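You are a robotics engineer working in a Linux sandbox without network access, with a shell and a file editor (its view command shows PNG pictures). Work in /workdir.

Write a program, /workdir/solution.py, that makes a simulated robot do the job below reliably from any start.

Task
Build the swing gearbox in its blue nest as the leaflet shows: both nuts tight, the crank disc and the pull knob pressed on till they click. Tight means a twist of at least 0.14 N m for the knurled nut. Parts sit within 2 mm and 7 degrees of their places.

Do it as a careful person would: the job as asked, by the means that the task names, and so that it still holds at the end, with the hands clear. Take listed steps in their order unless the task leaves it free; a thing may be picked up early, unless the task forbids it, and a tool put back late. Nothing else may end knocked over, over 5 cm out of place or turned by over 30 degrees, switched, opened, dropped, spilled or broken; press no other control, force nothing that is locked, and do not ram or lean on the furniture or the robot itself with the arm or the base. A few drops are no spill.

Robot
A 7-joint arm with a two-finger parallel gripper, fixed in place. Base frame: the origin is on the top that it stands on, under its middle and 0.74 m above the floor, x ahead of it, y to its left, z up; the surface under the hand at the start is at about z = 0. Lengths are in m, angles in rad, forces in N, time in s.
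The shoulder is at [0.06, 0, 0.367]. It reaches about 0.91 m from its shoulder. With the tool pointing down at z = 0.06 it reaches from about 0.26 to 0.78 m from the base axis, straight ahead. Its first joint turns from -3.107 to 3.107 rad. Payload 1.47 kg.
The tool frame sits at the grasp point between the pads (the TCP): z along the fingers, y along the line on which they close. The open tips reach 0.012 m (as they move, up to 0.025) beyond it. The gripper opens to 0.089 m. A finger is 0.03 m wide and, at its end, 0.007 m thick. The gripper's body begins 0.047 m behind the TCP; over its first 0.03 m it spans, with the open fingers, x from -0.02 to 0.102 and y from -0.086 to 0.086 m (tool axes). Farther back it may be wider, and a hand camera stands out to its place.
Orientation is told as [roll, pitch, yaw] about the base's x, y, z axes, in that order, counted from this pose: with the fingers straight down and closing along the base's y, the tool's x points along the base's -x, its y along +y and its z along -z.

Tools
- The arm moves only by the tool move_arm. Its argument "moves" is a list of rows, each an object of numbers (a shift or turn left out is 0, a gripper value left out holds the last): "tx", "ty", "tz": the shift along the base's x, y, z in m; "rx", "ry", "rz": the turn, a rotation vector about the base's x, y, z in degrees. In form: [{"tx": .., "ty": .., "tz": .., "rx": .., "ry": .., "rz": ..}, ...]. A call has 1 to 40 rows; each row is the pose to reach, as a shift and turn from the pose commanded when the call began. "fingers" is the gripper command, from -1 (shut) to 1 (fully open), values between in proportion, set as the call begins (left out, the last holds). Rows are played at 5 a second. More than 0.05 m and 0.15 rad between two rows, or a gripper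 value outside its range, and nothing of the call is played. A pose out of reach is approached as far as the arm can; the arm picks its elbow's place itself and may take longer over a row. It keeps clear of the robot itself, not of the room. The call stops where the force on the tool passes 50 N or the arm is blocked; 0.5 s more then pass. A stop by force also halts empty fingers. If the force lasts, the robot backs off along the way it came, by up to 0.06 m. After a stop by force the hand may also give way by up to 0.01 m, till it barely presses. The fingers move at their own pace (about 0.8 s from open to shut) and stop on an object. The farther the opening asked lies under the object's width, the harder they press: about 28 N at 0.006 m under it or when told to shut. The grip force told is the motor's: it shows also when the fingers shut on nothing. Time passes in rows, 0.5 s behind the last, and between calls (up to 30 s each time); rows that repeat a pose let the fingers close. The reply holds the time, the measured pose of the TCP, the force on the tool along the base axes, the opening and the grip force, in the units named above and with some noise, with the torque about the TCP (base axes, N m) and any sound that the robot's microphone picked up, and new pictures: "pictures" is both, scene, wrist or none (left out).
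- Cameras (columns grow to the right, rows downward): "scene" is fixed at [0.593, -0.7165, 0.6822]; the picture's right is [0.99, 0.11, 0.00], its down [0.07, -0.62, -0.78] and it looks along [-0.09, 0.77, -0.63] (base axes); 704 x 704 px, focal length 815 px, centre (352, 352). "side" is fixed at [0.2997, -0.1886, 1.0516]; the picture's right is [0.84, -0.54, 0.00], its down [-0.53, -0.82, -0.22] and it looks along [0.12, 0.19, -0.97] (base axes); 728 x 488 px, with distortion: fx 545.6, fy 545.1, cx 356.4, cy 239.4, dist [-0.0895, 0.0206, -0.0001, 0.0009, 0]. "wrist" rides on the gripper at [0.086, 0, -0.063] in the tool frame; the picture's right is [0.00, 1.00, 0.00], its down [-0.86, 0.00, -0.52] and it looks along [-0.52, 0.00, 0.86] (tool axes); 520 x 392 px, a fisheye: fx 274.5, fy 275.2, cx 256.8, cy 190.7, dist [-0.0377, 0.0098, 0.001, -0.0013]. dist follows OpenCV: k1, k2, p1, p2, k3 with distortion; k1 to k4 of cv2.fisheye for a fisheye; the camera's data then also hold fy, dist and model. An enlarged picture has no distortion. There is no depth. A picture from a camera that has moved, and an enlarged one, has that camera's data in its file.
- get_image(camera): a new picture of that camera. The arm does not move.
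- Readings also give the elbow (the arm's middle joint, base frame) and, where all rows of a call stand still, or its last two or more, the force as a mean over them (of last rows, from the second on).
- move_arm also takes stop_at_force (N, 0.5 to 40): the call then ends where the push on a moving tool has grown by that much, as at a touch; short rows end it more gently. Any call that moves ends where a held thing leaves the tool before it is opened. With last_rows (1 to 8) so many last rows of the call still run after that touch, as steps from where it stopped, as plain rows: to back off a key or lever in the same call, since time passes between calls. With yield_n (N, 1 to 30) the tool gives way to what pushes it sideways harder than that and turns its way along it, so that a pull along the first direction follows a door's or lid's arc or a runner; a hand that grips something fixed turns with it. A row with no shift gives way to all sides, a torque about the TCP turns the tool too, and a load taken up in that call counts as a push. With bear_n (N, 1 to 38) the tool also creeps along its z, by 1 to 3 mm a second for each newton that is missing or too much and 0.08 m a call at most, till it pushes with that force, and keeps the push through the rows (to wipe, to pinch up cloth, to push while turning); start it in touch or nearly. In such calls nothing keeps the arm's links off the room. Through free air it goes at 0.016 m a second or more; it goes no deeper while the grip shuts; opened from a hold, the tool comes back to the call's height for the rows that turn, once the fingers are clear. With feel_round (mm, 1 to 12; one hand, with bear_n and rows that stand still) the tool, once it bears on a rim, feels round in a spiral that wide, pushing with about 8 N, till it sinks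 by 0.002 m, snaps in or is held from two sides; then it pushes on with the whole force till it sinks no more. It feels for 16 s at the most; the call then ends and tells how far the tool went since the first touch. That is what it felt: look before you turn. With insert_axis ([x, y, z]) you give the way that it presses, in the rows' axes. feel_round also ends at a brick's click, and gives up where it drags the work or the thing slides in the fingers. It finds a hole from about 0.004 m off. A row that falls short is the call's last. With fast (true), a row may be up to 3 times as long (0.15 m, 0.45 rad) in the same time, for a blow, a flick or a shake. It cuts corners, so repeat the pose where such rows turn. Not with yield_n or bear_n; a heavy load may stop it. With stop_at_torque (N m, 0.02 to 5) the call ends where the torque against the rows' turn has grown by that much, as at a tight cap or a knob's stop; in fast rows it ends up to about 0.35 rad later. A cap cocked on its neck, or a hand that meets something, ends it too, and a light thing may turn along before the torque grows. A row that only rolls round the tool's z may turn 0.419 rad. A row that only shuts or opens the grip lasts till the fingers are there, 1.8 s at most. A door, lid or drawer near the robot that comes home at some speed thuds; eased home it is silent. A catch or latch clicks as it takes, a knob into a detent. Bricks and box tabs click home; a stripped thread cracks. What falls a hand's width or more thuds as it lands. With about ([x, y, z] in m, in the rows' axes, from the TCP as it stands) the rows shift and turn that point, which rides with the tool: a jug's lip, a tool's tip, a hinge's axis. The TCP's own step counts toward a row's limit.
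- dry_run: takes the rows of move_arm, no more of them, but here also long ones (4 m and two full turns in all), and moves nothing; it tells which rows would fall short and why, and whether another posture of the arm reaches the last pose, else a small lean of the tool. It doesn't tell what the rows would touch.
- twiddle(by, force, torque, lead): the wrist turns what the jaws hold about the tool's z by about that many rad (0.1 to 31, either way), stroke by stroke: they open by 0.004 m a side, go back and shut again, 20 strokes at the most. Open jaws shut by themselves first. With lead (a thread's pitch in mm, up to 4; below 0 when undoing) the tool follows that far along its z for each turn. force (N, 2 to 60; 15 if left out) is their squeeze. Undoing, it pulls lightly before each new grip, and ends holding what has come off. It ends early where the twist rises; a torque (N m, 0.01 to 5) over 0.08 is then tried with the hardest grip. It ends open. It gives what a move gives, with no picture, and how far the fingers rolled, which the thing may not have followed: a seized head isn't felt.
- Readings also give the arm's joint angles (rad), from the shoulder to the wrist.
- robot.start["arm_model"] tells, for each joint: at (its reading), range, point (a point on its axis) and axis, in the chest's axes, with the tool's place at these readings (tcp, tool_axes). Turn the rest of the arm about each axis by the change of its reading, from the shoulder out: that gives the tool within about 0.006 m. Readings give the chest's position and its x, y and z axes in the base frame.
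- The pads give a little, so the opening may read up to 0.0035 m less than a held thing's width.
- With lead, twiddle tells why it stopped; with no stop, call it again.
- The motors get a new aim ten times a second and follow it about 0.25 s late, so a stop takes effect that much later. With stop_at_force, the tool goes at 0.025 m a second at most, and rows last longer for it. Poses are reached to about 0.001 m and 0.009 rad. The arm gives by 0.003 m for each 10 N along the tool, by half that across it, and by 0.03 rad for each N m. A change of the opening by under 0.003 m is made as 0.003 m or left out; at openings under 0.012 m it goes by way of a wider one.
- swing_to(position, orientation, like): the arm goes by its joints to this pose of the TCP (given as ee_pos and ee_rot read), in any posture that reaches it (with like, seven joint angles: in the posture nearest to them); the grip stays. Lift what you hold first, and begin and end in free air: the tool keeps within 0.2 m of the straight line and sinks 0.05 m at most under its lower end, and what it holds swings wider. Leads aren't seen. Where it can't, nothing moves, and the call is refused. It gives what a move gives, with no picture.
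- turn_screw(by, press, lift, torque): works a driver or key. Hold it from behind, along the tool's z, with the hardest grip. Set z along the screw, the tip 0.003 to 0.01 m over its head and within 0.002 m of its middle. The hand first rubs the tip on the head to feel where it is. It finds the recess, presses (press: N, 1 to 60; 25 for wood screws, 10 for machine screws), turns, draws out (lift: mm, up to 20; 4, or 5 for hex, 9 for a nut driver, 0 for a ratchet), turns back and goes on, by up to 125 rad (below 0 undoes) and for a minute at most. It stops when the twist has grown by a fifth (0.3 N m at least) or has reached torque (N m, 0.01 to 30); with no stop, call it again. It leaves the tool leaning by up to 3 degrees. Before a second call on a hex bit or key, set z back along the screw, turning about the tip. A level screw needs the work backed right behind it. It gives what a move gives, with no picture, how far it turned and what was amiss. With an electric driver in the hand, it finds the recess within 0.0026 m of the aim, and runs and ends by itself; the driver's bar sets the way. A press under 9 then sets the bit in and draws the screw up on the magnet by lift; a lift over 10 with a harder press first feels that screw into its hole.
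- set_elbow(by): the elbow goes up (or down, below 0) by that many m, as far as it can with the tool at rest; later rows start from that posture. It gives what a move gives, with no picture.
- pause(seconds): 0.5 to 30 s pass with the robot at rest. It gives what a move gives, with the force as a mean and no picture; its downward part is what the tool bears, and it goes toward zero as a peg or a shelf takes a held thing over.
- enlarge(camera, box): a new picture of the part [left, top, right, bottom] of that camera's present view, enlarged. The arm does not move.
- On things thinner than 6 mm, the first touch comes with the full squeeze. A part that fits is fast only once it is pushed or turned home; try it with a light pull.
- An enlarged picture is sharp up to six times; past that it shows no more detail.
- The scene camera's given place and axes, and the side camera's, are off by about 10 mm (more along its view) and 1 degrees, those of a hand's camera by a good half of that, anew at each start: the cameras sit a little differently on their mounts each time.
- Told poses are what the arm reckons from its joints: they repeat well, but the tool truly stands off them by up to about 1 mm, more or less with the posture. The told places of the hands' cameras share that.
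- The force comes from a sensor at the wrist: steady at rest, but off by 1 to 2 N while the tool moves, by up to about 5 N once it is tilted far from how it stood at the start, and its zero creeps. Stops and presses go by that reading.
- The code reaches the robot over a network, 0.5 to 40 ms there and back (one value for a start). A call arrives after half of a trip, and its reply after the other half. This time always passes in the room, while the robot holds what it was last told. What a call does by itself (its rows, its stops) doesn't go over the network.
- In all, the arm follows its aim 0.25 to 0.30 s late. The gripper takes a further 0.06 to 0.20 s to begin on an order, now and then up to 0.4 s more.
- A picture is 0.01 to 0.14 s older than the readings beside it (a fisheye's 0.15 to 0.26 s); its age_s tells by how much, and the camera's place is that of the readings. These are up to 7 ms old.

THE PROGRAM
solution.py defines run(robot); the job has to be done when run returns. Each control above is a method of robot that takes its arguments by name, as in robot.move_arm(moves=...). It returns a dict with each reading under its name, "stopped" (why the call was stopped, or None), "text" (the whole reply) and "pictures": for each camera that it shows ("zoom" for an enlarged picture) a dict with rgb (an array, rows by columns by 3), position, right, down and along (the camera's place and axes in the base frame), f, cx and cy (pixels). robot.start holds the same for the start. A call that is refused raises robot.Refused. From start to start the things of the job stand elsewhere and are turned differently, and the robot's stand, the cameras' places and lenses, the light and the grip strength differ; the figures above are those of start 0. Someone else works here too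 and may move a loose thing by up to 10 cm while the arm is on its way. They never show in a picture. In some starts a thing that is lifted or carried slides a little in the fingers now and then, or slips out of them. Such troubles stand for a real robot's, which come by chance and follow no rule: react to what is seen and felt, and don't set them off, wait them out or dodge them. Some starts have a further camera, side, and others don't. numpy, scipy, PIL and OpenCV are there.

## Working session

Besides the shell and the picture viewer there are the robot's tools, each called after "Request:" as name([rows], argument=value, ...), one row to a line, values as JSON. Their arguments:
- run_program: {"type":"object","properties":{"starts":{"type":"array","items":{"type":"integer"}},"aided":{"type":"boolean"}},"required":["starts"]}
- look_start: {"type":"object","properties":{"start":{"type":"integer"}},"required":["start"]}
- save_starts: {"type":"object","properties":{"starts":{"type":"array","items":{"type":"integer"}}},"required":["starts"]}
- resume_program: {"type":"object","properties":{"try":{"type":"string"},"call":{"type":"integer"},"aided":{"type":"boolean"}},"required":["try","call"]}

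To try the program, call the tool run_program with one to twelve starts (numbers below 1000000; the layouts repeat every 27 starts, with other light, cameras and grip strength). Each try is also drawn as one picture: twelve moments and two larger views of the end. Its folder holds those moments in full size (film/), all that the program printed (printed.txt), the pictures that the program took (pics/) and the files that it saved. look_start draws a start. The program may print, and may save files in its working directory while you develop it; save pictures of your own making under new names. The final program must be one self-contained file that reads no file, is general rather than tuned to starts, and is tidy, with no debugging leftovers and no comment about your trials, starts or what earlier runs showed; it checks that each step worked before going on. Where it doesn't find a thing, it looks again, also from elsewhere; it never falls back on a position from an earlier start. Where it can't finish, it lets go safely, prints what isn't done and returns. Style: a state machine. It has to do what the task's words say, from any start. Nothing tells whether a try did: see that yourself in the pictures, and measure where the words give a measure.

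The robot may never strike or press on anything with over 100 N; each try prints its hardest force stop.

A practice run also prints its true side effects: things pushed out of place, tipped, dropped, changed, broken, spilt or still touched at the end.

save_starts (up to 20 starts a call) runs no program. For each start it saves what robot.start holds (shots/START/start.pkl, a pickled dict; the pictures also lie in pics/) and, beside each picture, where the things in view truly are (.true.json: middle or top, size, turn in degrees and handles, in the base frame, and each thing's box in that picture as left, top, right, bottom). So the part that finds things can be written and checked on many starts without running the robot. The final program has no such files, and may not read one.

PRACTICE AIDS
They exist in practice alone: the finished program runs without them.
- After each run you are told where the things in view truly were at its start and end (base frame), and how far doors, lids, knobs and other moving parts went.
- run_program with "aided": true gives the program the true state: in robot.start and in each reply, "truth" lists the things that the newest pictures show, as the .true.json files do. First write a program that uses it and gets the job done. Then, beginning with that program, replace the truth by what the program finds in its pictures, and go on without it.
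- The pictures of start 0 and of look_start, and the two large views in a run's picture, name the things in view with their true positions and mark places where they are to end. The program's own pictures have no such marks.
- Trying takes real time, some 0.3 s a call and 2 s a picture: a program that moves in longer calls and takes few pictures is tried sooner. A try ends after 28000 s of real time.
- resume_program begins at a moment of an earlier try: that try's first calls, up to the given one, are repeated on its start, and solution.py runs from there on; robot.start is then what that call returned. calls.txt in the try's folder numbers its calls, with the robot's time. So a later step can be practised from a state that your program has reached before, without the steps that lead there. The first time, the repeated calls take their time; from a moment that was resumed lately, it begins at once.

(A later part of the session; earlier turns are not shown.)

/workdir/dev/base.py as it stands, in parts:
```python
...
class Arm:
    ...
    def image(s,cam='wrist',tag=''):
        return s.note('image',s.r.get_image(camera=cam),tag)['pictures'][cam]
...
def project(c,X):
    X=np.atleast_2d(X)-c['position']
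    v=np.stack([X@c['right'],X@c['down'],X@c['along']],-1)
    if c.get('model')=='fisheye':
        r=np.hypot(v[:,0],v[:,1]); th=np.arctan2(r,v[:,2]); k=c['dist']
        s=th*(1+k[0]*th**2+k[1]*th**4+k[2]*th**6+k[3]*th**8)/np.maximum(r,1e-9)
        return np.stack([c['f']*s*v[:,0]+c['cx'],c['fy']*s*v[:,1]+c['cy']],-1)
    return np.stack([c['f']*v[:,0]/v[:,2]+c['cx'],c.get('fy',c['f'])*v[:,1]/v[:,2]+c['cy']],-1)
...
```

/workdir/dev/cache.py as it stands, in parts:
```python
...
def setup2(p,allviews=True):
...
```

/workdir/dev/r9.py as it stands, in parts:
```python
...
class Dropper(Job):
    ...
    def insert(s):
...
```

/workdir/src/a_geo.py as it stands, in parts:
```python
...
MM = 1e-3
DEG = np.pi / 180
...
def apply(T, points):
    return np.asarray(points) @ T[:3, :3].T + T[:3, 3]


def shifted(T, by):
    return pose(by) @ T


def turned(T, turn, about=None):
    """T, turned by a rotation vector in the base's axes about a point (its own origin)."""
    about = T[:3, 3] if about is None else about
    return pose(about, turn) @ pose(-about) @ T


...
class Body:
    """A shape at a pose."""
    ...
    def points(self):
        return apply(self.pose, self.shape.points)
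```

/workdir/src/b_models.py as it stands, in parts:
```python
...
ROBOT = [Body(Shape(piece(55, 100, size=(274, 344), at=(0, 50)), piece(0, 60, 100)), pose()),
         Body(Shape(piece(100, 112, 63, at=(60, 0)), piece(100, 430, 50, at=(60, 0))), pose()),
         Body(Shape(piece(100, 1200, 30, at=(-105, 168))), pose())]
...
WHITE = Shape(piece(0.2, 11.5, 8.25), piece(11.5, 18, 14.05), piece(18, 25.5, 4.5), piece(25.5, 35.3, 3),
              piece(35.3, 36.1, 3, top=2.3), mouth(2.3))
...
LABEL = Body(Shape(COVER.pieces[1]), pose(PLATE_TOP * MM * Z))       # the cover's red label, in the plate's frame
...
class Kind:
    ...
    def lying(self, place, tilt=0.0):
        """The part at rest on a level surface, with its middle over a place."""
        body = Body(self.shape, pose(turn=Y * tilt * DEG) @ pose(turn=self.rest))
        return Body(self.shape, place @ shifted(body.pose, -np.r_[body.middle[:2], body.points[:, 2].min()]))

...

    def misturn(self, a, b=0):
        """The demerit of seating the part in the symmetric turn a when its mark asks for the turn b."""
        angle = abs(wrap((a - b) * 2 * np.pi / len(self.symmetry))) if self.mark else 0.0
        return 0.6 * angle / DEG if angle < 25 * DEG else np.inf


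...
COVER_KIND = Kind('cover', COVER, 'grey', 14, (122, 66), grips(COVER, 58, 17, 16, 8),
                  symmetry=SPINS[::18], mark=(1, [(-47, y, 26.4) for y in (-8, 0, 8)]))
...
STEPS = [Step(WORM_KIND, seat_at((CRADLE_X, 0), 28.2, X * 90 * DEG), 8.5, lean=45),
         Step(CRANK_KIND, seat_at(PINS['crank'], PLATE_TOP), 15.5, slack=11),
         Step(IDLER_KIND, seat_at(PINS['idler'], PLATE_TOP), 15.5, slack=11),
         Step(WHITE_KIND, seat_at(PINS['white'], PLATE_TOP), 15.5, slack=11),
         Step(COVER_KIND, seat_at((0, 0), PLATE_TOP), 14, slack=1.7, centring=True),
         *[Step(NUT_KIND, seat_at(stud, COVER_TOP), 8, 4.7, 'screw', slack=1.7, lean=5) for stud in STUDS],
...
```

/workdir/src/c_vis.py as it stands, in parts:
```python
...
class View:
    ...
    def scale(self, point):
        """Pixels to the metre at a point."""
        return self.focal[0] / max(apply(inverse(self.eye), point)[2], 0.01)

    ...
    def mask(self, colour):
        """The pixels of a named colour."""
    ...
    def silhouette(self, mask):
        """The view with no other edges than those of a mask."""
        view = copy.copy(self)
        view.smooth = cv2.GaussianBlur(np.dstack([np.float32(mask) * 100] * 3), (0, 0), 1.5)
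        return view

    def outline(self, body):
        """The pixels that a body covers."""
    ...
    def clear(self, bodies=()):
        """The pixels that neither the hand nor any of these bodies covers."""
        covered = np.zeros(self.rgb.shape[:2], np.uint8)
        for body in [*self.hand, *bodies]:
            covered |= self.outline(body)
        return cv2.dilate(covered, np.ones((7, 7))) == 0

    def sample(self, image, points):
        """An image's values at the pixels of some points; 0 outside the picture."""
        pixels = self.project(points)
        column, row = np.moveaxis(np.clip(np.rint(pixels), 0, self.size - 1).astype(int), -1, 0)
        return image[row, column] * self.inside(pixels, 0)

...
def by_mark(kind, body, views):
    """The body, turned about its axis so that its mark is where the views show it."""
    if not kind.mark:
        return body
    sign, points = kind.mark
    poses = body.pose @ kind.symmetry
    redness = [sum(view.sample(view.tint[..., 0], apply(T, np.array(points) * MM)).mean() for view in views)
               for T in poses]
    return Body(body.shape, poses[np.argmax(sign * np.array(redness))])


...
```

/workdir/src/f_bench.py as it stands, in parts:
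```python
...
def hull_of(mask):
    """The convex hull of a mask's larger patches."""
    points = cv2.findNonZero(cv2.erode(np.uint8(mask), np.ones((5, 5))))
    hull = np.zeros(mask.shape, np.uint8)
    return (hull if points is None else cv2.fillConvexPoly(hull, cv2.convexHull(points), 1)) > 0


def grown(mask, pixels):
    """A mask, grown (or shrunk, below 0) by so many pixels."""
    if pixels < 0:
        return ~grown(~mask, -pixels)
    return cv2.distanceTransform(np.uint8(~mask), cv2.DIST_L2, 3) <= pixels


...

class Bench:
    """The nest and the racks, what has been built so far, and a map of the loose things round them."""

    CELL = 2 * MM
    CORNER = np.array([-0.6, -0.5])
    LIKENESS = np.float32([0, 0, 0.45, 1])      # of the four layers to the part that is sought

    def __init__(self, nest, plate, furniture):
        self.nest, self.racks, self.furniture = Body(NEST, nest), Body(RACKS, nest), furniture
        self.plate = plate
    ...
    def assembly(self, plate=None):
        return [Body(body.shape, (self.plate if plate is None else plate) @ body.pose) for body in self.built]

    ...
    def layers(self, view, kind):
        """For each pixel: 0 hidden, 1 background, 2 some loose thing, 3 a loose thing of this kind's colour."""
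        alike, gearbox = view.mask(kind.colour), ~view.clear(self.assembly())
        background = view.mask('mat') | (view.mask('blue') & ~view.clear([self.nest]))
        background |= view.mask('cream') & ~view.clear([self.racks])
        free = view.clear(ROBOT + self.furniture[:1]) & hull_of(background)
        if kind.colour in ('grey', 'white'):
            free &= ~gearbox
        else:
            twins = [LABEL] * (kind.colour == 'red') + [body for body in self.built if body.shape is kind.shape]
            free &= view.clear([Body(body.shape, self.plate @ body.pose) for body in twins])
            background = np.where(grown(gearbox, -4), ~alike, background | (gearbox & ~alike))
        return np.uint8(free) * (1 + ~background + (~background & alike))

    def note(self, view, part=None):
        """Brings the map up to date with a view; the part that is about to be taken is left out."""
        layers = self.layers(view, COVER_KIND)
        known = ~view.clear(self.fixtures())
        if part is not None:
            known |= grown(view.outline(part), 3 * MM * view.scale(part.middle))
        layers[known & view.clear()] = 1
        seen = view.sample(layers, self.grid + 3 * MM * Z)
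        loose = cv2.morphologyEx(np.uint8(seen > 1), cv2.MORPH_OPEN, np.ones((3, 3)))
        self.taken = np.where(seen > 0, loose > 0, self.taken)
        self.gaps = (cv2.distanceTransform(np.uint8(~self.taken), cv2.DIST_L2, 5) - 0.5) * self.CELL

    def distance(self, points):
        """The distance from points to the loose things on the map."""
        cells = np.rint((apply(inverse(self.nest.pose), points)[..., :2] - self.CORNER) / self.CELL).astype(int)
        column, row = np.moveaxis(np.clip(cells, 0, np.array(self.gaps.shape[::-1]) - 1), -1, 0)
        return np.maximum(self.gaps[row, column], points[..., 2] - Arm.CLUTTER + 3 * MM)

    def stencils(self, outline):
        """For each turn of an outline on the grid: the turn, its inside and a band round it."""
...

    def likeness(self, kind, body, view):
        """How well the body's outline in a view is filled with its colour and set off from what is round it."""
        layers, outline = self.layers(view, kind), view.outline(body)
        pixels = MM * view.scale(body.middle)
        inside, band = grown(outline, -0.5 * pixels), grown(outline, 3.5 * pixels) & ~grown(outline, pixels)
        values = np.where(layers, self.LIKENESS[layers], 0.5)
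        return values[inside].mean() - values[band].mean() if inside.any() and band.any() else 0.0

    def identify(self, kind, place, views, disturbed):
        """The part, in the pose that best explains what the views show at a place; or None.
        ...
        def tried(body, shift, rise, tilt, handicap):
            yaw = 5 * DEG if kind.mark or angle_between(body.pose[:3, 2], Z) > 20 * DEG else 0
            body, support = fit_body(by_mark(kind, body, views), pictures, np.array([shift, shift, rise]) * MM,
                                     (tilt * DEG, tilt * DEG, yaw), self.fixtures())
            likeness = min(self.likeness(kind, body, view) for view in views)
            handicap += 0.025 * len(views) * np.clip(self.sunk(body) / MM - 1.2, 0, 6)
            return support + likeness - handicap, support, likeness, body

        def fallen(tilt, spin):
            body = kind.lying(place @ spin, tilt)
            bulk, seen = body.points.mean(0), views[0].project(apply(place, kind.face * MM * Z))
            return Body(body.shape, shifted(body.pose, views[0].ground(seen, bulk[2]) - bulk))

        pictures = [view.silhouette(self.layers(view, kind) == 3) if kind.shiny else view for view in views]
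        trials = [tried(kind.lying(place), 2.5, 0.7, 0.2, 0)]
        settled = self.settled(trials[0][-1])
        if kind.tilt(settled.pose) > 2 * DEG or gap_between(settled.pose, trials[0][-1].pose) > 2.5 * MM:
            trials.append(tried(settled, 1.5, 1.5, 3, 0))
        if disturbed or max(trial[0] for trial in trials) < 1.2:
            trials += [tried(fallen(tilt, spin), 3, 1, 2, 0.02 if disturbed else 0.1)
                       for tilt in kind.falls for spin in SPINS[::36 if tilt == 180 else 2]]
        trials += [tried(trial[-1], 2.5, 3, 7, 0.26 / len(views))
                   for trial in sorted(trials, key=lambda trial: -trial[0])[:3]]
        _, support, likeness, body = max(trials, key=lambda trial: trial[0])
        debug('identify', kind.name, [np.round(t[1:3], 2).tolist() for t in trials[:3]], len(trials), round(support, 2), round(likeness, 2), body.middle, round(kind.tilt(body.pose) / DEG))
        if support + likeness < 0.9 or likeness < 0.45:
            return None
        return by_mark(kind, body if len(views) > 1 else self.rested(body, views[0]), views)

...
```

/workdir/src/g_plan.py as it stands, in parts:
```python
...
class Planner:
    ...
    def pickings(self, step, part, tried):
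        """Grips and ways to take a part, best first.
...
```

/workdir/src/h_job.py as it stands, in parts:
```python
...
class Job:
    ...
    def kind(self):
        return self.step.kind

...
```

View /workdir/view/s.png

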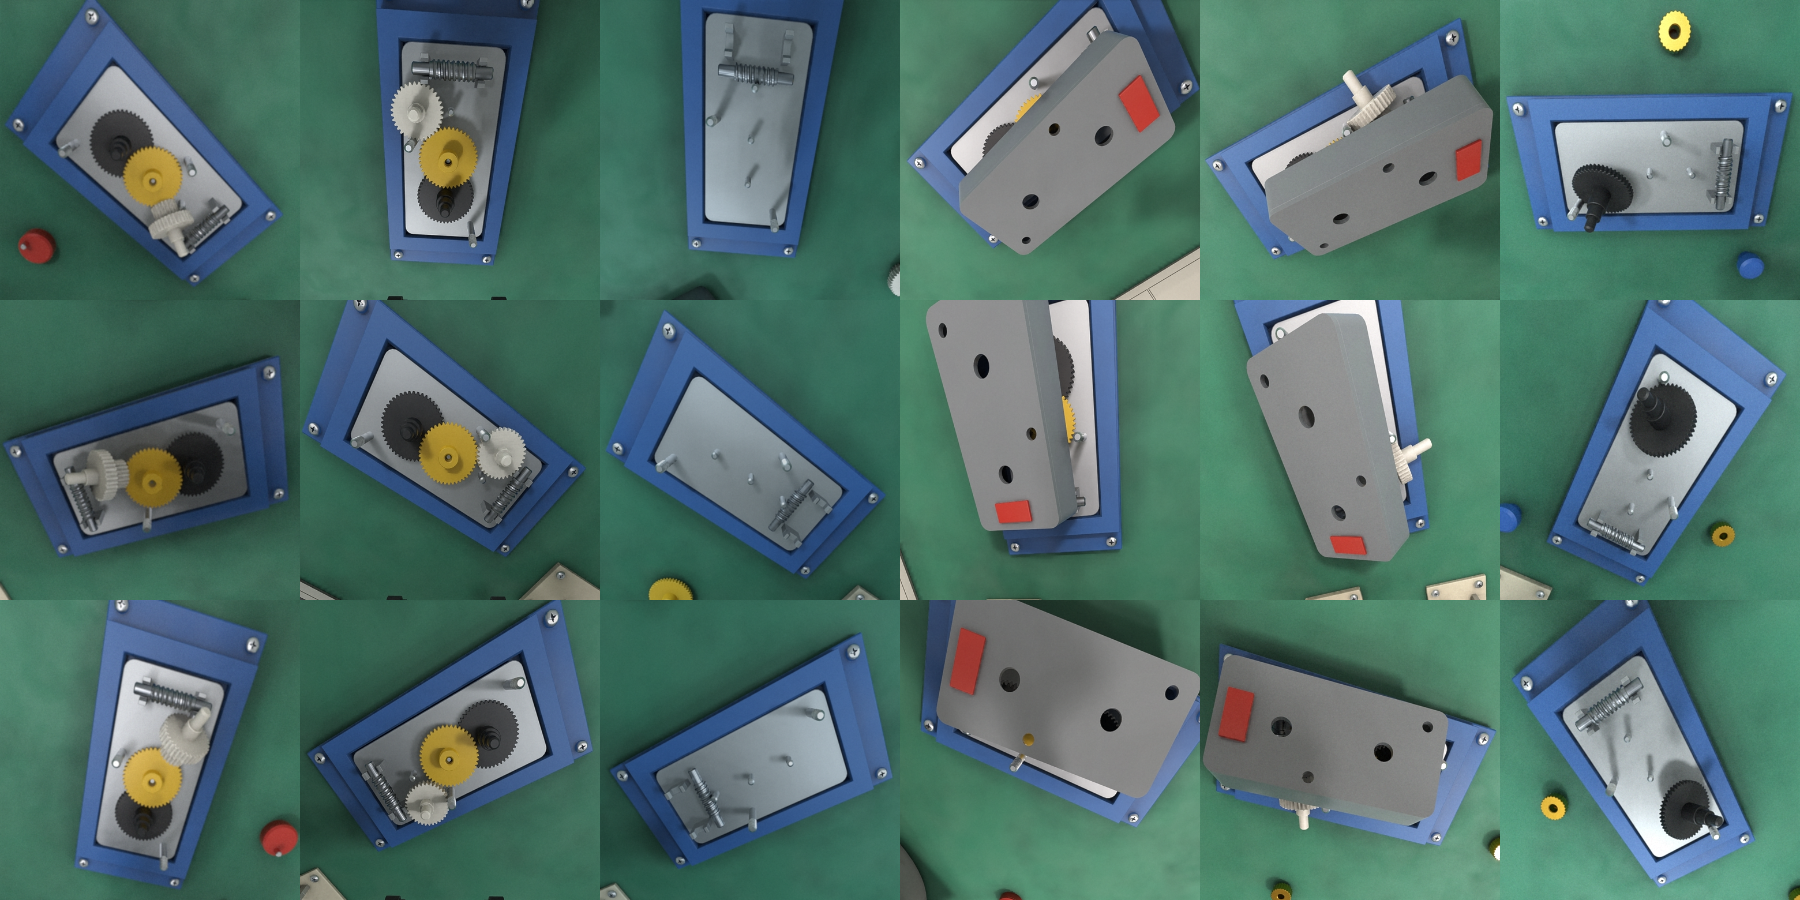

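```bash
cd /workdir && head -c 600 runs/022_start3/debug.txt; echo; sed -n 280,292p runs/022_start3/debug.txt | cut -c1-160; ls runs/*/log.pkl | wc -l; df -h /workdir | tail -1; cat dev/wrap.py dev/r3.py; cat dev/t_reg.py
```

```text
STATE start
  #1 move_1 {'fingers': 1.0} t0.9 w1 c1 p[0.4228, 0.3264, 0.3458] r[0. 0. 0.] F[0.0, -0.2, 0.0] o0.0889 g0.0 {'mean force': [-0.01, 0.01, 0.0]}  
STATE survey
  #2 swing  t3.4 w3 c1 p[0.3442, 0.2767, 0.3208] r[ 0.   -0.   -1.39] F[0.3, -0.2, 0.0] o0.0889 g0.0    dq 0.01
  #4 get_image
  #5 enlarge
  #6 swing  t8.8 w9 c1 p[0.3427, 0.2559, 0.3031] r[ 0.   -0.    1.75] F[0.0, -0.2, 0.1] o0.0889 g0.1    dq 0.03
  #8 get_image
  #9 enlarge
  #10 swing  t11.8 w14 c2 p[0.3387, 0.302, 0.1068] r[-0.    0.    2.44] F[-0.3, -0.2, 0.2] o0.0889 g0.1    dq 0.01
  #12 enlarge
survey 0.6 [0.335 0.
DROP white gear [([-13, 95, 14], 90)]
TROUBLE the white gear slipped out of the fingers
STATE recover
  #194 move_1 {'fingers': -0.82} t275.3 w349 c55 p[0.3154, 0.3147, 0.1002] r[ 0.   0.  -2.1] F[-0.3, 0.0, -0.1] o0.0079 g0.0 {'mean force': [-0.1, -0.09, -0.13]
STATE check
  #196 enlarge
sight 0.65 [-0.11 -0.73 -0.35  0.08  0.    0.01 -0.02  0.01  0.04]
check 0.19 [-0.1 -0.2 -0.2] 0.5 False
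  #197 swing  t280.2 w353 c56 p[0.3134, 0.2907, 0.0764] r[ 0.   -0.    1.74] F[-0.1, 0.0, -0.3] o0.0079 g0.1    dq 0.04
  #199 enlarge
sight 0.66 [-0.21 -0.12  0.02  0.08 -0.11  0.    0.15 -0.17  0.34]
check 0.15 [-0.2 -0.1 -3.2] 0.9 False
  #200 swing  t287.3 w357 c56 p[0.2982, 0.3008, 0.0759] r[0. 0. 0.] F[-0.2, -0.1, -0.1] o0.0079 g0.0    dq 0.01
52
/dev/vda        252G  3.9G   78G   5% /


import pickle, time, traceback
np.set_printoptions(precision=3, suppress=True, linewidth=250)
LOG = open('debug.txt', 'w')
def debug(*a):
    print(*a, file=LOG, flush=True)
class Spy:
    def __init__(s, robot):
        s.r = robot; s.start = robot.start; s.Refused = robot.Refused; s.log = [('start', {}, dict(robot.start))]; s.t0 = time.time(); s.truth = robot.start.get('truth', [])
    def __getattr__(s, name):
        f = getattr(s.r, name)
        def call(**kw):
            try: r = f(**kw)
            except s.Refused as e:
                debug('  REFUSED', name, e); s.log.append((name, kw, {'refused': str(e)})); raise
            s.log.append((name, kw, dict(r)))
            if 'truth' in r and r.get('pictures'): s.truth = r['truth']
            if 'ee_pos' in r:
                k = {a: (round(b, 3) if isinstance(b, float) else b) for a, b in kw.items() if a not in ('moves', 'position', 'orientation', 'like')}
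                x = {a: r[a] for a in ('heard', 'mean force', 'fingers rolled', 'strokes') if a in r and name != 'pause'}
                q = ' dq %.2f' % np.abs(np.array(kw['like']) - r['joint angles']).max() if 'like' in kw else ''
                if name != 'pause' or 'heard' in r: debug(f"  #{len(s.log)-1} {name[:5]}{len(kw.get('moves', [])) or ''} {k or ''} t{r['clock']} w{time.time()-s.t0:.0f} c{time.process_time():.0f} p{r['ee_pos']} r{np.round(r['ee_rot'], 2)} F{r['wrist_force']} o{r['opening']} g{r['gripper_force']} {x or ''}", (r['stopped'] or '')[:110], q)
            else: debug(f"  #{len(s.log)-1} {name}")
            return r
        return call
    def save(s): pickle.dump(s.log, open('log.pkl', 'wb'))
def run(robot):
    spy = Spy(robot)
    job = None
    try:
        job = Job(spy)
        job.run()
    except Exception:
        traceback.print_exc(); debug(traceback.format_exc())
    spy.save()
    if job and job.bench: pickle.dump((job.eyes.trim, job.bench.nest.pose, job.bench.plate, job.arm.furniture[1].pose), open('cal.pkl', 'wb'))
    print('calls', len(spy.log), 'clock', [r['clock'] for _, _, r in spy.log if 'clock' in r][-1], 'wall', round(time.time() - spy.t0), 'cpu', round(time.process_time()))
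# replays every identify of some runs: python -m dev.t_reg PREFIX [disturbed]
from dev.cache import *
from multiprocessing import Pool
import re, dev.off as o
TN={k.name:n for n,k in KN.items()}
def one(p):
    j,V=setup2(p); b=j.bench; out=[]; call=None; state=None; views=[]; done=-1
    for line in open(p+'debug.txt'):
        m=re.match(r'  #(\d+) enlarge',line)
        if m: call=int(m[1])
        if line.startswith('STATE'): state=line.split()[1]
        if line.startswith('STEP'):
            if done>=0: b.built.append(Body(STEPS[done].kind.shape,STEPS[done].seat))
            done+=1
        if line.startswith('identify'):
            k=STEPS[done].kind
            if state=='find':
                if views and views[0][0]==call: continue
                views=[(call,V(call))]; leads=b.leads(k,[views[0][1]],0.3)
            else: views.append((call,V(call)))
            ts=[t for t in views[-1][1].truth if t['name']==TN[k.name]]
            if not leads or not ts: out.append(f'{p[-12:]} {call} {k.name} no lead/truth {len(leads)} {len(ts)}'); continue
            log=[]; o.debug=lambda *a:log.append(a)
            body=b.identify(k,leads[0],[v for _,v in views],len(sys.argv)>2); a=log[-1]
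            t=min(ts,key=lambda t:np.linalg.norm(t['centre']-a[6])); d=(a[6]-t['centre'])/MM
            flag='NONE' if body is None else 'BAD' if abs(a[7]-t['tilt'])>5 and k is not WORM_KIND or np.linalg.norm(d[:2])>3 else 'weak' if a[4]+a[5]<1.25 else ''
            out.append(f"{p[-12:]} {call} {k.name} v{len(views)} n{a[3]} s{a[4]:.2f} l{a[5]:.2f} t{a[7]}/{t['tilt']} d{d} {flag}")
    return out
if __name__=='__main__':
    with Pool(2) as P: res=sum(P.map(one,[p for p in runs(sys.argv[1]) if os.path.exists(p+'cal.pkl')]),[])
    print(len(res)); print('\n'.join(r for r in res if not r.endswith('] ')))
```

```bash
cd /workdir && cat >> dev/cache.py <<'E'
import re
def events(p):
    """(state, step index, last picture call, line) for each line of a run's debug log"""
    call=None; state=None; done=-1
    for line in open(p+'debug.txt'):
        m=re.match(r'  #(\d+) (enlarge|get_image)',line)
        if m: call=int(m[1])
        if line.startswith('STATE'): state=line.split()[1]
        if line.startswith('STEP'): done+=1
        if line.startswith('EXTRA'): state='extra'
        yield state,done,call,line.strip()
def build_to(b,n): b.built=[b.built[0]]+[Body(s.kind.shape,s.seat) for s in STEPS[:n]]
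def tile(ims,C,S=220,labels=None):
    out=[]
    for i,im in enumerate(ims):
        im=cv2.resize(np.uint8(im if im.ndim==3 else np.dstack([im]*3)),(S,S),interpolation=cv2.INTER_AREA)[...,::-1].copy()
        if labels and labels[i]: cv2.putText(im,str(labels[i]),(3,16),0,0.5,(0,0,255),1)
        out.append(im)
    while len(out)%C: out.append(0*out[0])
    cv2.imwrite('/workdir/view/s.png',np.vstack([np.hstack(out[i:i+C]) for i in range(0,len(out),C)]))
def good_runs(*pre): return [p for q in pre for p in sorted(glob.glob(f'/workdir/runs/{q}*/')) if os.path.exists(p+'cal.pkl') and os.path.exists(p+'log.pkl')]
E
cat > /tmp/wt.py <<'E'
from dev.cache import *
ims=[];lab=[]
for p in good_runs('017','019','022'):
    ev=[e for e in events(p) if e[1]==3 and e[3].startswith('check')]
    if not ev: continue
    j,V=setup2(p); b=j.bench; build_to(b,3)
    for st,n,c,l in ev[-1:]:
        v=V(c); body=Body(WHITE,b.plate@STEPS[3].seat)
        warm=cv2.GaussianBlur(v.tint[...,0]-v.tint[...,1],(0,0),2)
        pl=grown(v.outline(b.assembly()[0]),-8)&v.clear([body,*b.assembly()[1:]])&v.mask('grey'); g=grown(v.outline(body),-5)&v.clear()&v.mask('grey')
        m=np.median(warm[pl]); L=v.tint[...,2]
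        print(p[-13:],c,l[:11],'plate',np.round(np.percentile(warm[pl]-m,[5,25,75,95]),3).tolist(),'gear',np.round(np.percentile(warm[g]-m,[5,25,50,75]),3).tolist(),'m %.2f'%m,'L %.2f %.2f'%(np.median(L[pl]),np.median(L[g])))
        if len(ims)<32: ims+=[v.rgb,np.clip(128+(warm-m)*900,0,255)]; lab+=[p[-12:],'']
tile(ims,8,labels=lab)
E
./py /tmp/wt.py | sed 's/0000[0-9]*//g; s/9999[0-9]*//g'
```

```text
019_start100/ 129 check 0.48  plate [-0.037, -0.004, 0.007, 0.028] gear [0.078, 0.098, 0.1, 0.109] m 0.28 L 0.40 0.38
019_start101/ 105 check 0.57  plate [-0.032, -0.005, 0.003, 0.026] gear [0.087, 0.091, 0.1, 0.12] m 0.28 L 0.29 0.29
s/019_start4/ 107 check 0.41  plate [-0.039, -0.01, 0.013, 0.051] gear [0.088, 0.096, 0.1, 0.107] m 0.28 L 0.14 0.29
/019_start87/ 118 check 0.56  plate [-0.024, -0.004, 0.014, 0.034] gear [0.108, 0.111, 0.119, 0.136] m 0.31 L 0.33 0.42
/019_start89/ 181 check 0.52  plate [-0.009, -0.002, 0.003, 0.017] gear [0.089, 0.093, 0.099, 0.11] m 0.33 L 0.53 0.25
/019_start92/ 230 check 0.65  plate [-0.075, -0.006, 0.005, 0.016] gear [0.095, 0.099, 0.107, 0.124] m 0.26 L 0.02 0.08
/019_start94/ 134 check 0.65  plate [-0.086, -0.007, 0.002, 0.009] gear [0.089, 0.094, 0.104, 0.116] m 0.27 L 0.02 0.08
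/019_start98/ 113 check 0.48  plate [-0.035, -0.009, 0.011, 0.046] gear [0.08, 0.1, 0.104, 0.111] m 0.29 L 0.08 0.21
s/022_start1/ 107 check 0.59  plate [-0.077, -0.008, 0.024, 0.08] gear [0.086, 0.097, 0.112, 0.12] m 0.31 L 0.05 -0.04
s/022_start2/ 127 check 0.27  plate [-0.036, -0.005, 0.012, 0.037] gear [-0.013, 0.058, 0.089, 0.102] m 0.32 L -0.03 -0.25
/022_start23/ 169 check 0.35  plate [-0.005, -0.002, 0.013, 0.128] gear [-0.028, 0.002, 0.008, 0.044] m 0.31 L 0.31 -0.25
s/022_start3/ 205 check 0.42  plate [-0.007, -0.003, 0.008, 0.023] gear [-0.029, -0.006, 0.0, 0.041] m 0.32 L 0.33 -0.18
s/022_start5/ 293 check 0.7 [ plate [-0.059, -0.003, 0.022, 0.076] gear [0.119, 0.121, 0.129, 0.15] m 0.27 L 0.15 0.33
```

View /workdir/view/s.png

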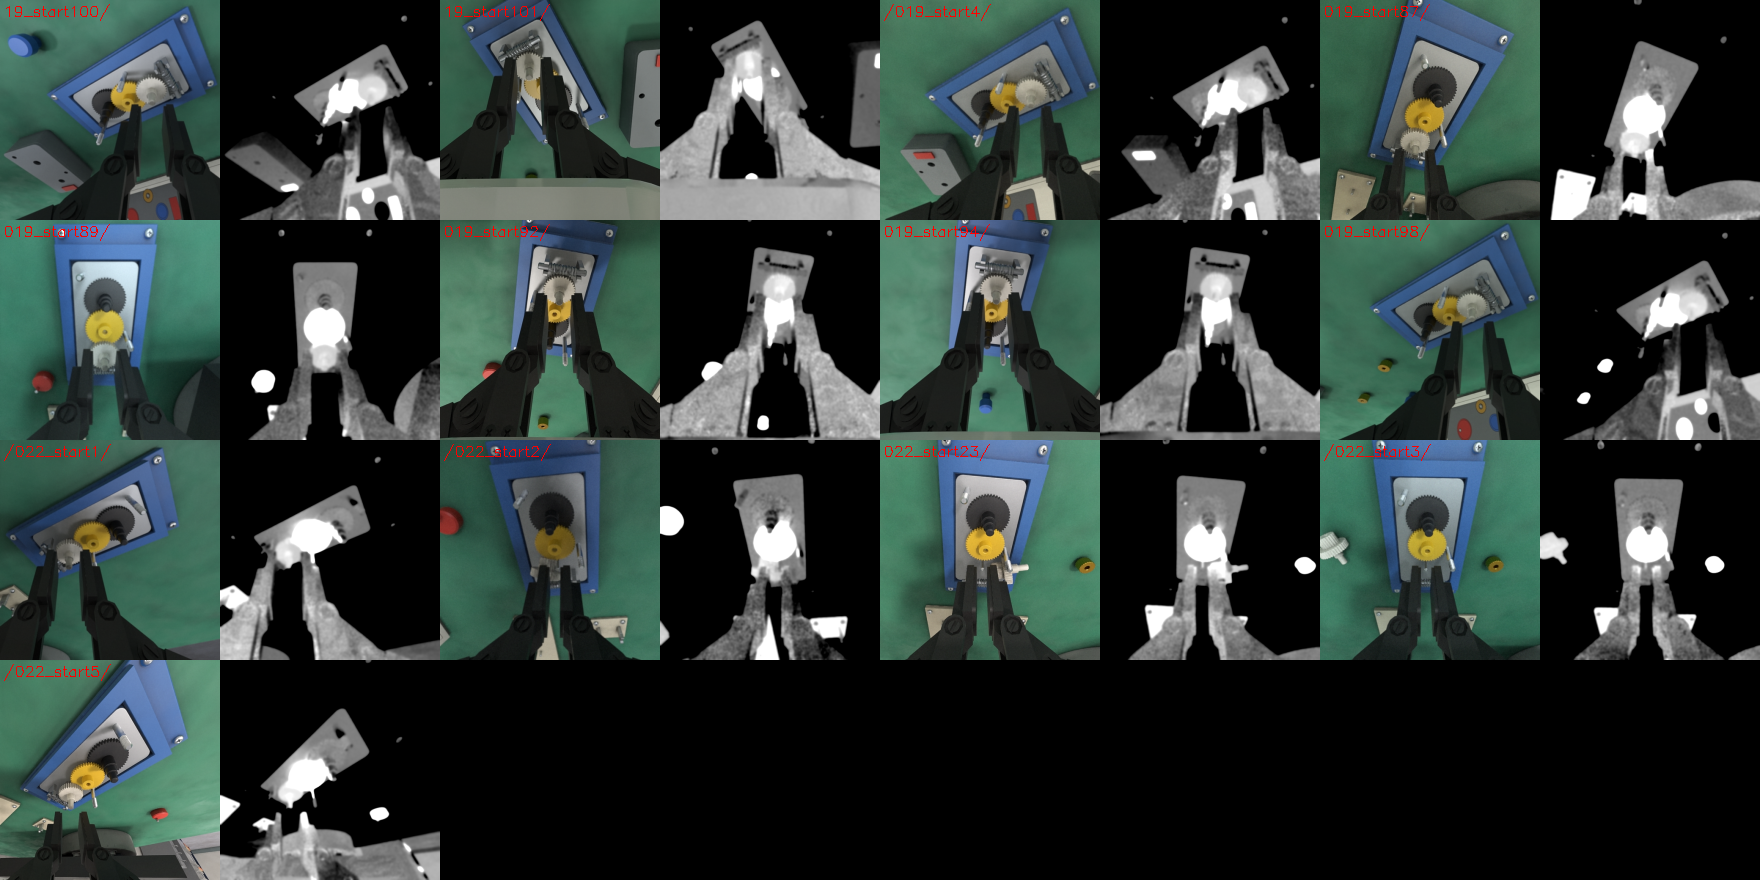

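```bash
cd /workdir && cat > /tmp/wt.py <<'E'
from dev.cache import *
ims=[];lab=[]
def rough(v,px):
    L=v.tint[...,2]; k=cv2.getStructuringElement(cv2.MORPH_ELLIPSE,(int(px*3)|1,)*2)
    detail=np.abs(L-cv2.GaussianBlur(L,(0,0),0.7*px))
    return cv2.GaussianBlur(cv2.morphologyEx(detail,cv2.MORPH_CLOSE,k),(0,0),0.3*px)
for p,calls in [(R('022_start14'),[202,205,208,12]),(R('022_start12'),[188,191,194]),(R('022_start2'),[258])]+[(p,[e[2] for e in events(p) if e[1]==0 and e[3].startswith('check')][-1:]) for p in good_runs('019')[:4]]:
    j,V=setup2(p); b=j.bench
    for c in calls:
        v=V(c); px=v.scale(b.nest.middle)*MM
        r=rough(v,px); x,y=v.project(apply(b.plate,(-0.03,0,0.02))).astype(int); h=int(px*40)
        crop=lambda im:cv2.getRectSubPix(np.uint8(im),(2*h,2*h),(int(x),int(y)))
        ims+=[crop(v.rgb),crop(np.clip(r*1500,0,255)),crop((r>0.035)*255)]; lab+=[p[-12:],'%.1f'%px,'']
tile(ims,9,200,labels=lab)
E
./py /tmp/wt.py
```

```text
(no output)
```

View /workdir/view/s.png

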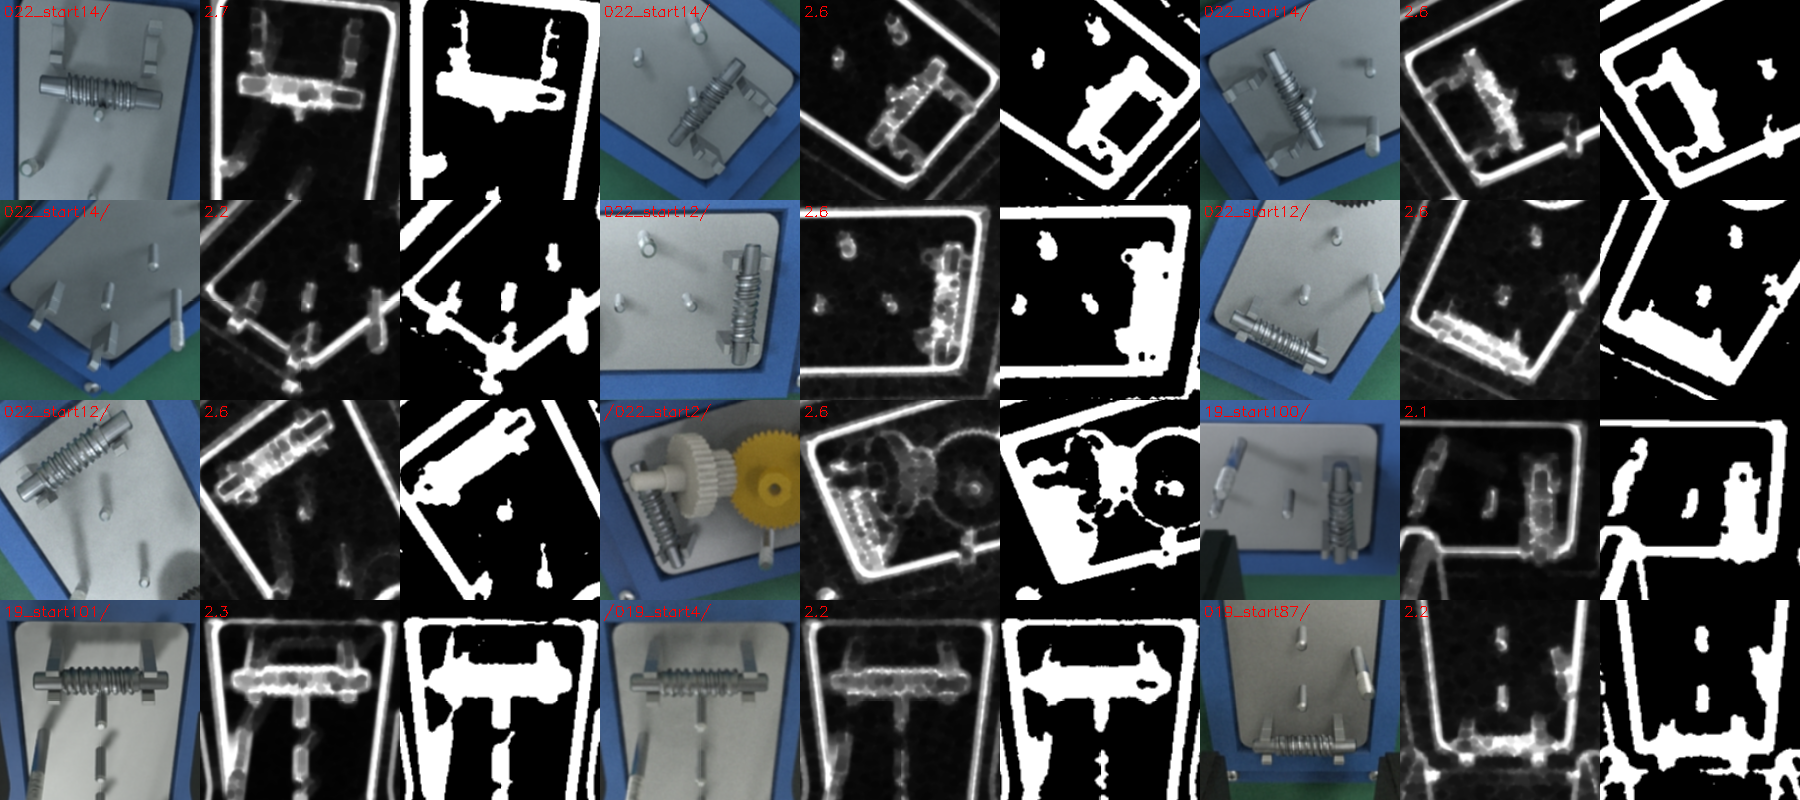

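```bash
cd /workdir && sed -n 1,30p src/a_geo.py && cat > /tmp/e.py <<'E'
import sys; sys.path.insert(0,'dev'); from sub import sub
sub('f_bench.py',[("""        free = view.clear(ROBOT + self.furniture[:1]) & hull_of(background)
        if kind.colour in ('grey', 'white'):
            free &= ~gearbox
        else:
            twins = [LABEL] * (kind.colour == 'red') + [body for body in self.built if body.shape is kind.shape]
            free &= view.clear([Body(body.shape, self.plate @ body.pose) for body in twins])
            background = np.where(grown(gearbox, -4), ~alike, background | (gearbox & ~alike))
        return np.uint8(free) * (1 + ~background + (~background & alike))
""","""        twins = [LABEL] * (kind.colour == 'red') + [body for body in self.built if body.shape is kind.shape]
        twins = [Body(body.shape, self.plate @ body.pose) for body in twins]
        free = view.clear(ROBOT + self.furniture[:1] + twins) & hull_of(background)
        if kind is COVER_KIND:
            alike &= ~gearbox
        else:
            if kind.colour in ('grey', 'white'):
                alike = np.where(gearbox, view.mask('grey') & self.unlike_plate(view, kind), alike)
            background = np.where(grown(gearbox, -4), ~alike, background | (gearbox & ~alike))
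        return np.uint8(free) * (1 + ~background + (~background & alike))

    def unlike_plate(self, view, kind):
        \"\"\"Where a colourless part stands out from the grey plate: steel is rougher to look at, white is warmer.\"\"\"
        plate, *parts = self.assembly()
        bare, pixels = view.outline(plate) & view.clear(parts) & view.mask('grey'), MM * view.scale(plate.middle)
        red, blue, light = np.moveaxis(view.tint, -1, 0)
        if not bare.any():
            return bare
        if kind.shiny:
            rough = np.abs(light - cv2.GaussianBlur(light, (0, 0), 0.7 * pixels)) > 0.035
            return grown(grown(rough, 1.5 * pixels), -3 * pixels)
        warmth = cv2.GaussianBlur(red - blue, (0, 0), 0.6 * pixels)
        return warmth > np.median(warmth[bare]) + 0.055
"""),
("""    def likeness(self, kind, body, view):
        \"\"\"How well the body's outline in a view is filled with its colour and set off from what is round it.\"\"\"
        layers, outline = self.layers(view, kind), view.outline(body)
        pixels = MM * view.scale(body.middle)
        inside, band = grown(outline, -0.5 * pixels), grown(outline, 3.5 * pixels) & ~grown(outline, pixels)
        values = np.where(layers, self.LIKENESS[layers], 0.5)
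        return values[inside].mean() - values[band].mean() if inside.any() and band.any() else 0.0
""","""    def resemblance(self, view, kind):
        \"\"\"How much each pixel looks like a part of this kind, from 0 to 1.\"\"\"
        layers = self.layers(view, kind)
        return np.where(layers, self.LIKENESS[layers], 0.5)
"""),
("""            likeness = min(self.likeness(kind, body, view) for view in views)
""","""            likeness = min(likeness_of(kind, body, view, image) for view, image in zip(views, images))
"""),
("""        pictures = [view.silhouette(self.layers(view, kind) == 3) if kind.shiny else view for view in views]
""","""        images = [self.resemblance(view, kind) for view in views]
        pictures = [view.silhouette(image == 1) if kind.shiny else view for view, image in zip(views, images)]
"""),
("""        trials += [tried(trial[-1], 2.5, 3, 7, 0.26 / len(views))
                   for trial in sorted(trials, key=lambda trial: -trial[0])[:3]]
""","""        loose = [trial[-1] for trial in sorted(trials, key=lambda trial: -trial[0])[:3]]
        if disturbed and len(views) > 2:
            loose += tumbled(kind.lying(place), views, images)
        trials += [tried(body, 2.5, 3, 7, 0.26 / len(views)) for body in loose]
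"""),
("""class Bench:
""","""def likeness_of(kind, body, view, image):
    \"\"\"How well a part's outline is filled with what resembles it in the image, and set off from what is round it.\"\"\"
    outline, pixels = view.outline(body), MM * view.scale(body.middle)
    inside, band = grown(outline, -0.5 * pixels), grown(outline, 3.5 * pixels) & ~grown(outline, pixels)
    unlabelled = kind is COVER_KIND and view.sample(view.clear() & ~view.mask('red'), kind.marks(body.pose)).all()
    return image[inside].mean() - image[band].mean() if inside.any() and band.any() and not unlabelled else 0.0


def tumbled(body, views, images):
    \"\"\"The poses near a body's, any way up, in which its outline best covers what resembles it in all the images.\"\"\"
    gains = [(image - 0.4) / view.scale(body.middle) ** 2 for view, image in zip(views, images)]
    random = np.random.default_rng(0)

    def merit(trial):
        return sum(gain[view.outline(trial)].sum() for view, gain in zip(views, gains))

    def jolted(trial, shift, turn):
        T = turned(trial.pose, random.normal(0, turn, 3), trial.points.mean(0))
        return Body(trial.shape, shifted(T, random.normal(0, shift, 3)))

    def improved(best, shift, turn):
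        most = merit(best)
        for share in np.geomspace(1, 0.1, 150):
            trial = jolted(best, share * shift, share * turn)
            best, most = max((best, most), (trial, merit(trial)), key=lambda item: item[1])
        return best

    body = improved(body, 8 * MM, 0)
    starts = [body] * 3 + sorted((jolted(body, 0, 1.5) for _ in range(200)), key=merit)[-8:]
    return sorted((improved(start, 4 * MM, 15 * DEG) for start in starts), key=merit)[-5:]


class Bench:
"""),
])
sub('c_vis.py',[("""    sign, points = kind.mark
    poses = body.pose @ kind.symmetry
    redness = [sum(view.sample(view.tint[..., 0], apply(T, np.array(points) * MM)).mean() for view in views)
               for T in poses]
    return Body(body.shape, poses[np.argmax(sign * np.array(redness))])
""","""    poses = body.pose @ kind.symmetry
    redness = [sum(view.sample(view.tint[..., 0], kind.marks(T)).mean() for view in views) for T in poses]
    return Body(body.shape, poses[np.argmax(kind.mark[0] * np.array(redness))])
""")])
sub('b_models.py',[("""    def misturn(self, a, b=0):""","""    def marks(self, T):
        return apply(T, np.array(self.mark[1]) * MM)

    def misturn(self, a, b=0):""")])
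E
python /tmp/e.py; cat > dev/t_heap.py <<'E'
from dev.cache import *
from multiprocessing import Pool
import dev.off as o, time
TN={k.name:n for n,k in KN.items()}
def draw(v,body):
    im=v.rgb.copy()
    if body is not None:
        cs=cv2.findContours(np.uint8(v.outline(body)),cv2.RETR_LIST,cv2.CHAIN_APPROX_NONE)[0]; cv2.drawContours(im,cs,-1,(255,0,255),1)
    return im
def one(p):
    ev=[e for e in events(p) if e[0]=='extra' and 'enlarge' in e[3]]
    if not ev: return [],''
    j,V=setup2(p); b=j.bench; n=ev[0][1]; build_to(b,n); k=STEPS[n].kind; vs=[V(e[2]) for e in ev]
    ts=[t for v in vs for t in v.truth if t['name']==TN[k.name]]
    if not ts: return [],''
    t=min(ts,key=lambda t:np.linalg.norm(t['centre']-b.nest.middle))
    leads=[b.leads(k,[v],0.3) for v in vs]; txt=f"{p[-12:]} {k.name} leads {[[int(np.linalg.norm((l[:3,3]-t['centre'])[:2])/MM) for l in ls] for ls in leads]}"
    ls=[l[0] for l in leads if l]; body=None
    if ls:
        log=[]; o.debug=lambda *a:log.append(a); t0=time.process_time()
        body=b.identify(k,ls[0],vs,True); a=log[-1]
        txt+=f" n{a[3]} s{a[4]:.2f} l{a[5]:.2f} t{a[7]}/{t['tilt']} d{(a[6]-t['centre'])/MM} {'NONE' if body is None else ''} {time.process_time()-t0:.0f}s"
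        if body is not None:
            b.note(vs[0],body); t0=time.process_time(); P=j.planner.pickings(STEPS[n],body,[])
            txt+=' pick '+(' %.0f/w%d/p%d'%(P[0][1].cost,P[0][0].width/MM,P[0][0].pitch/DEG) if P else 'NONE')+f' {time.process_time()-t0:.0f}s'
    return [draw(v,body) for v in vs]+[b.resemblance(v,k)*255 for v in vs],txt
if __name__=='__main__':
    with Pool(2) as P: res=P.map(one,[R(a) for a in sys.argv[1:]],1)
    print('\n'.join(r[1] for r in res)); tile(sum([r[0] for r in res],[]),6,280)
E
./py -m dev.t_heap 022_start2 022_start22 022_start14 022_start5 022_start23 022_start12
```

```text
"""Builds the swing gearbox in its nest.

A state machine (class Job) surveys the bench, then takes each part through
find -> pick -> carry -> seat -> fasten -> check. Things are measured by fitting
the edges of simple solid models to the hand camera's pictures.
Poses are 4 x 4 matrices in the base frame; shapes are written in mm.
"""
import copy
import itertools
from dataclasses import dataclass, field

import cv2
import numpy as np
from scipy.optimize import least_squares, linprog
from scipy.spatial.transform import Rotation

MM = 1e-3
DEG = np.pi / 180
X, Y, Z = np.eye(3)
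DOWN = np.diag([-1.0, 1.0, -1.0, 1.0])
SHOULDER = np.array([0.06, 0.0, 0.367])
FULL_OPENING = 0.089


# ---------------------------------------------------------------- geometry

def wrap(angle):
    return (angle + np.pi) % (2 * np.pi) - np.pi


/022_start2/ white gear leads [[2, 99], [4], [5, 98]] n63 s0.51 l0.95 t55/56 d[ 0.45 -0.44  0.26]  11s pick  8/w9/p14 1s
022_start22/ white gear leads [[1], [3], [5]] n63 s0.57 l0.87 t0/0 d[-0.79 -0.23  0.05]  10s pick  3/w9/p8 2s
022_start14/ steel worm leads [[5, 187, 175, 105], [5], [5]] n7 s0.53 l0.68 t3/18 d[0.04 0.06 0.17]  2s pick  5/w42/p0 1s
/022_start5/ cover leads [[19], [15], [8]] n9 s0.86 l0.49 t18/18 d[-0.29  1.12  0.02]  3s pick  2/w58/p0 1s
022_start23/ cover leads [[14], [29], [47]] n9 s0.78 l0.42 t34/34 d[ 0.16 -0.9  -0.5 ] NONE 3s
022_start12/ black crank gear leads [[0], [9], [11]] n46 s0.62 l0.74 t33/33 d[-0.11  0.49  1.84]  8s pick  3/w11/p0 1s
```

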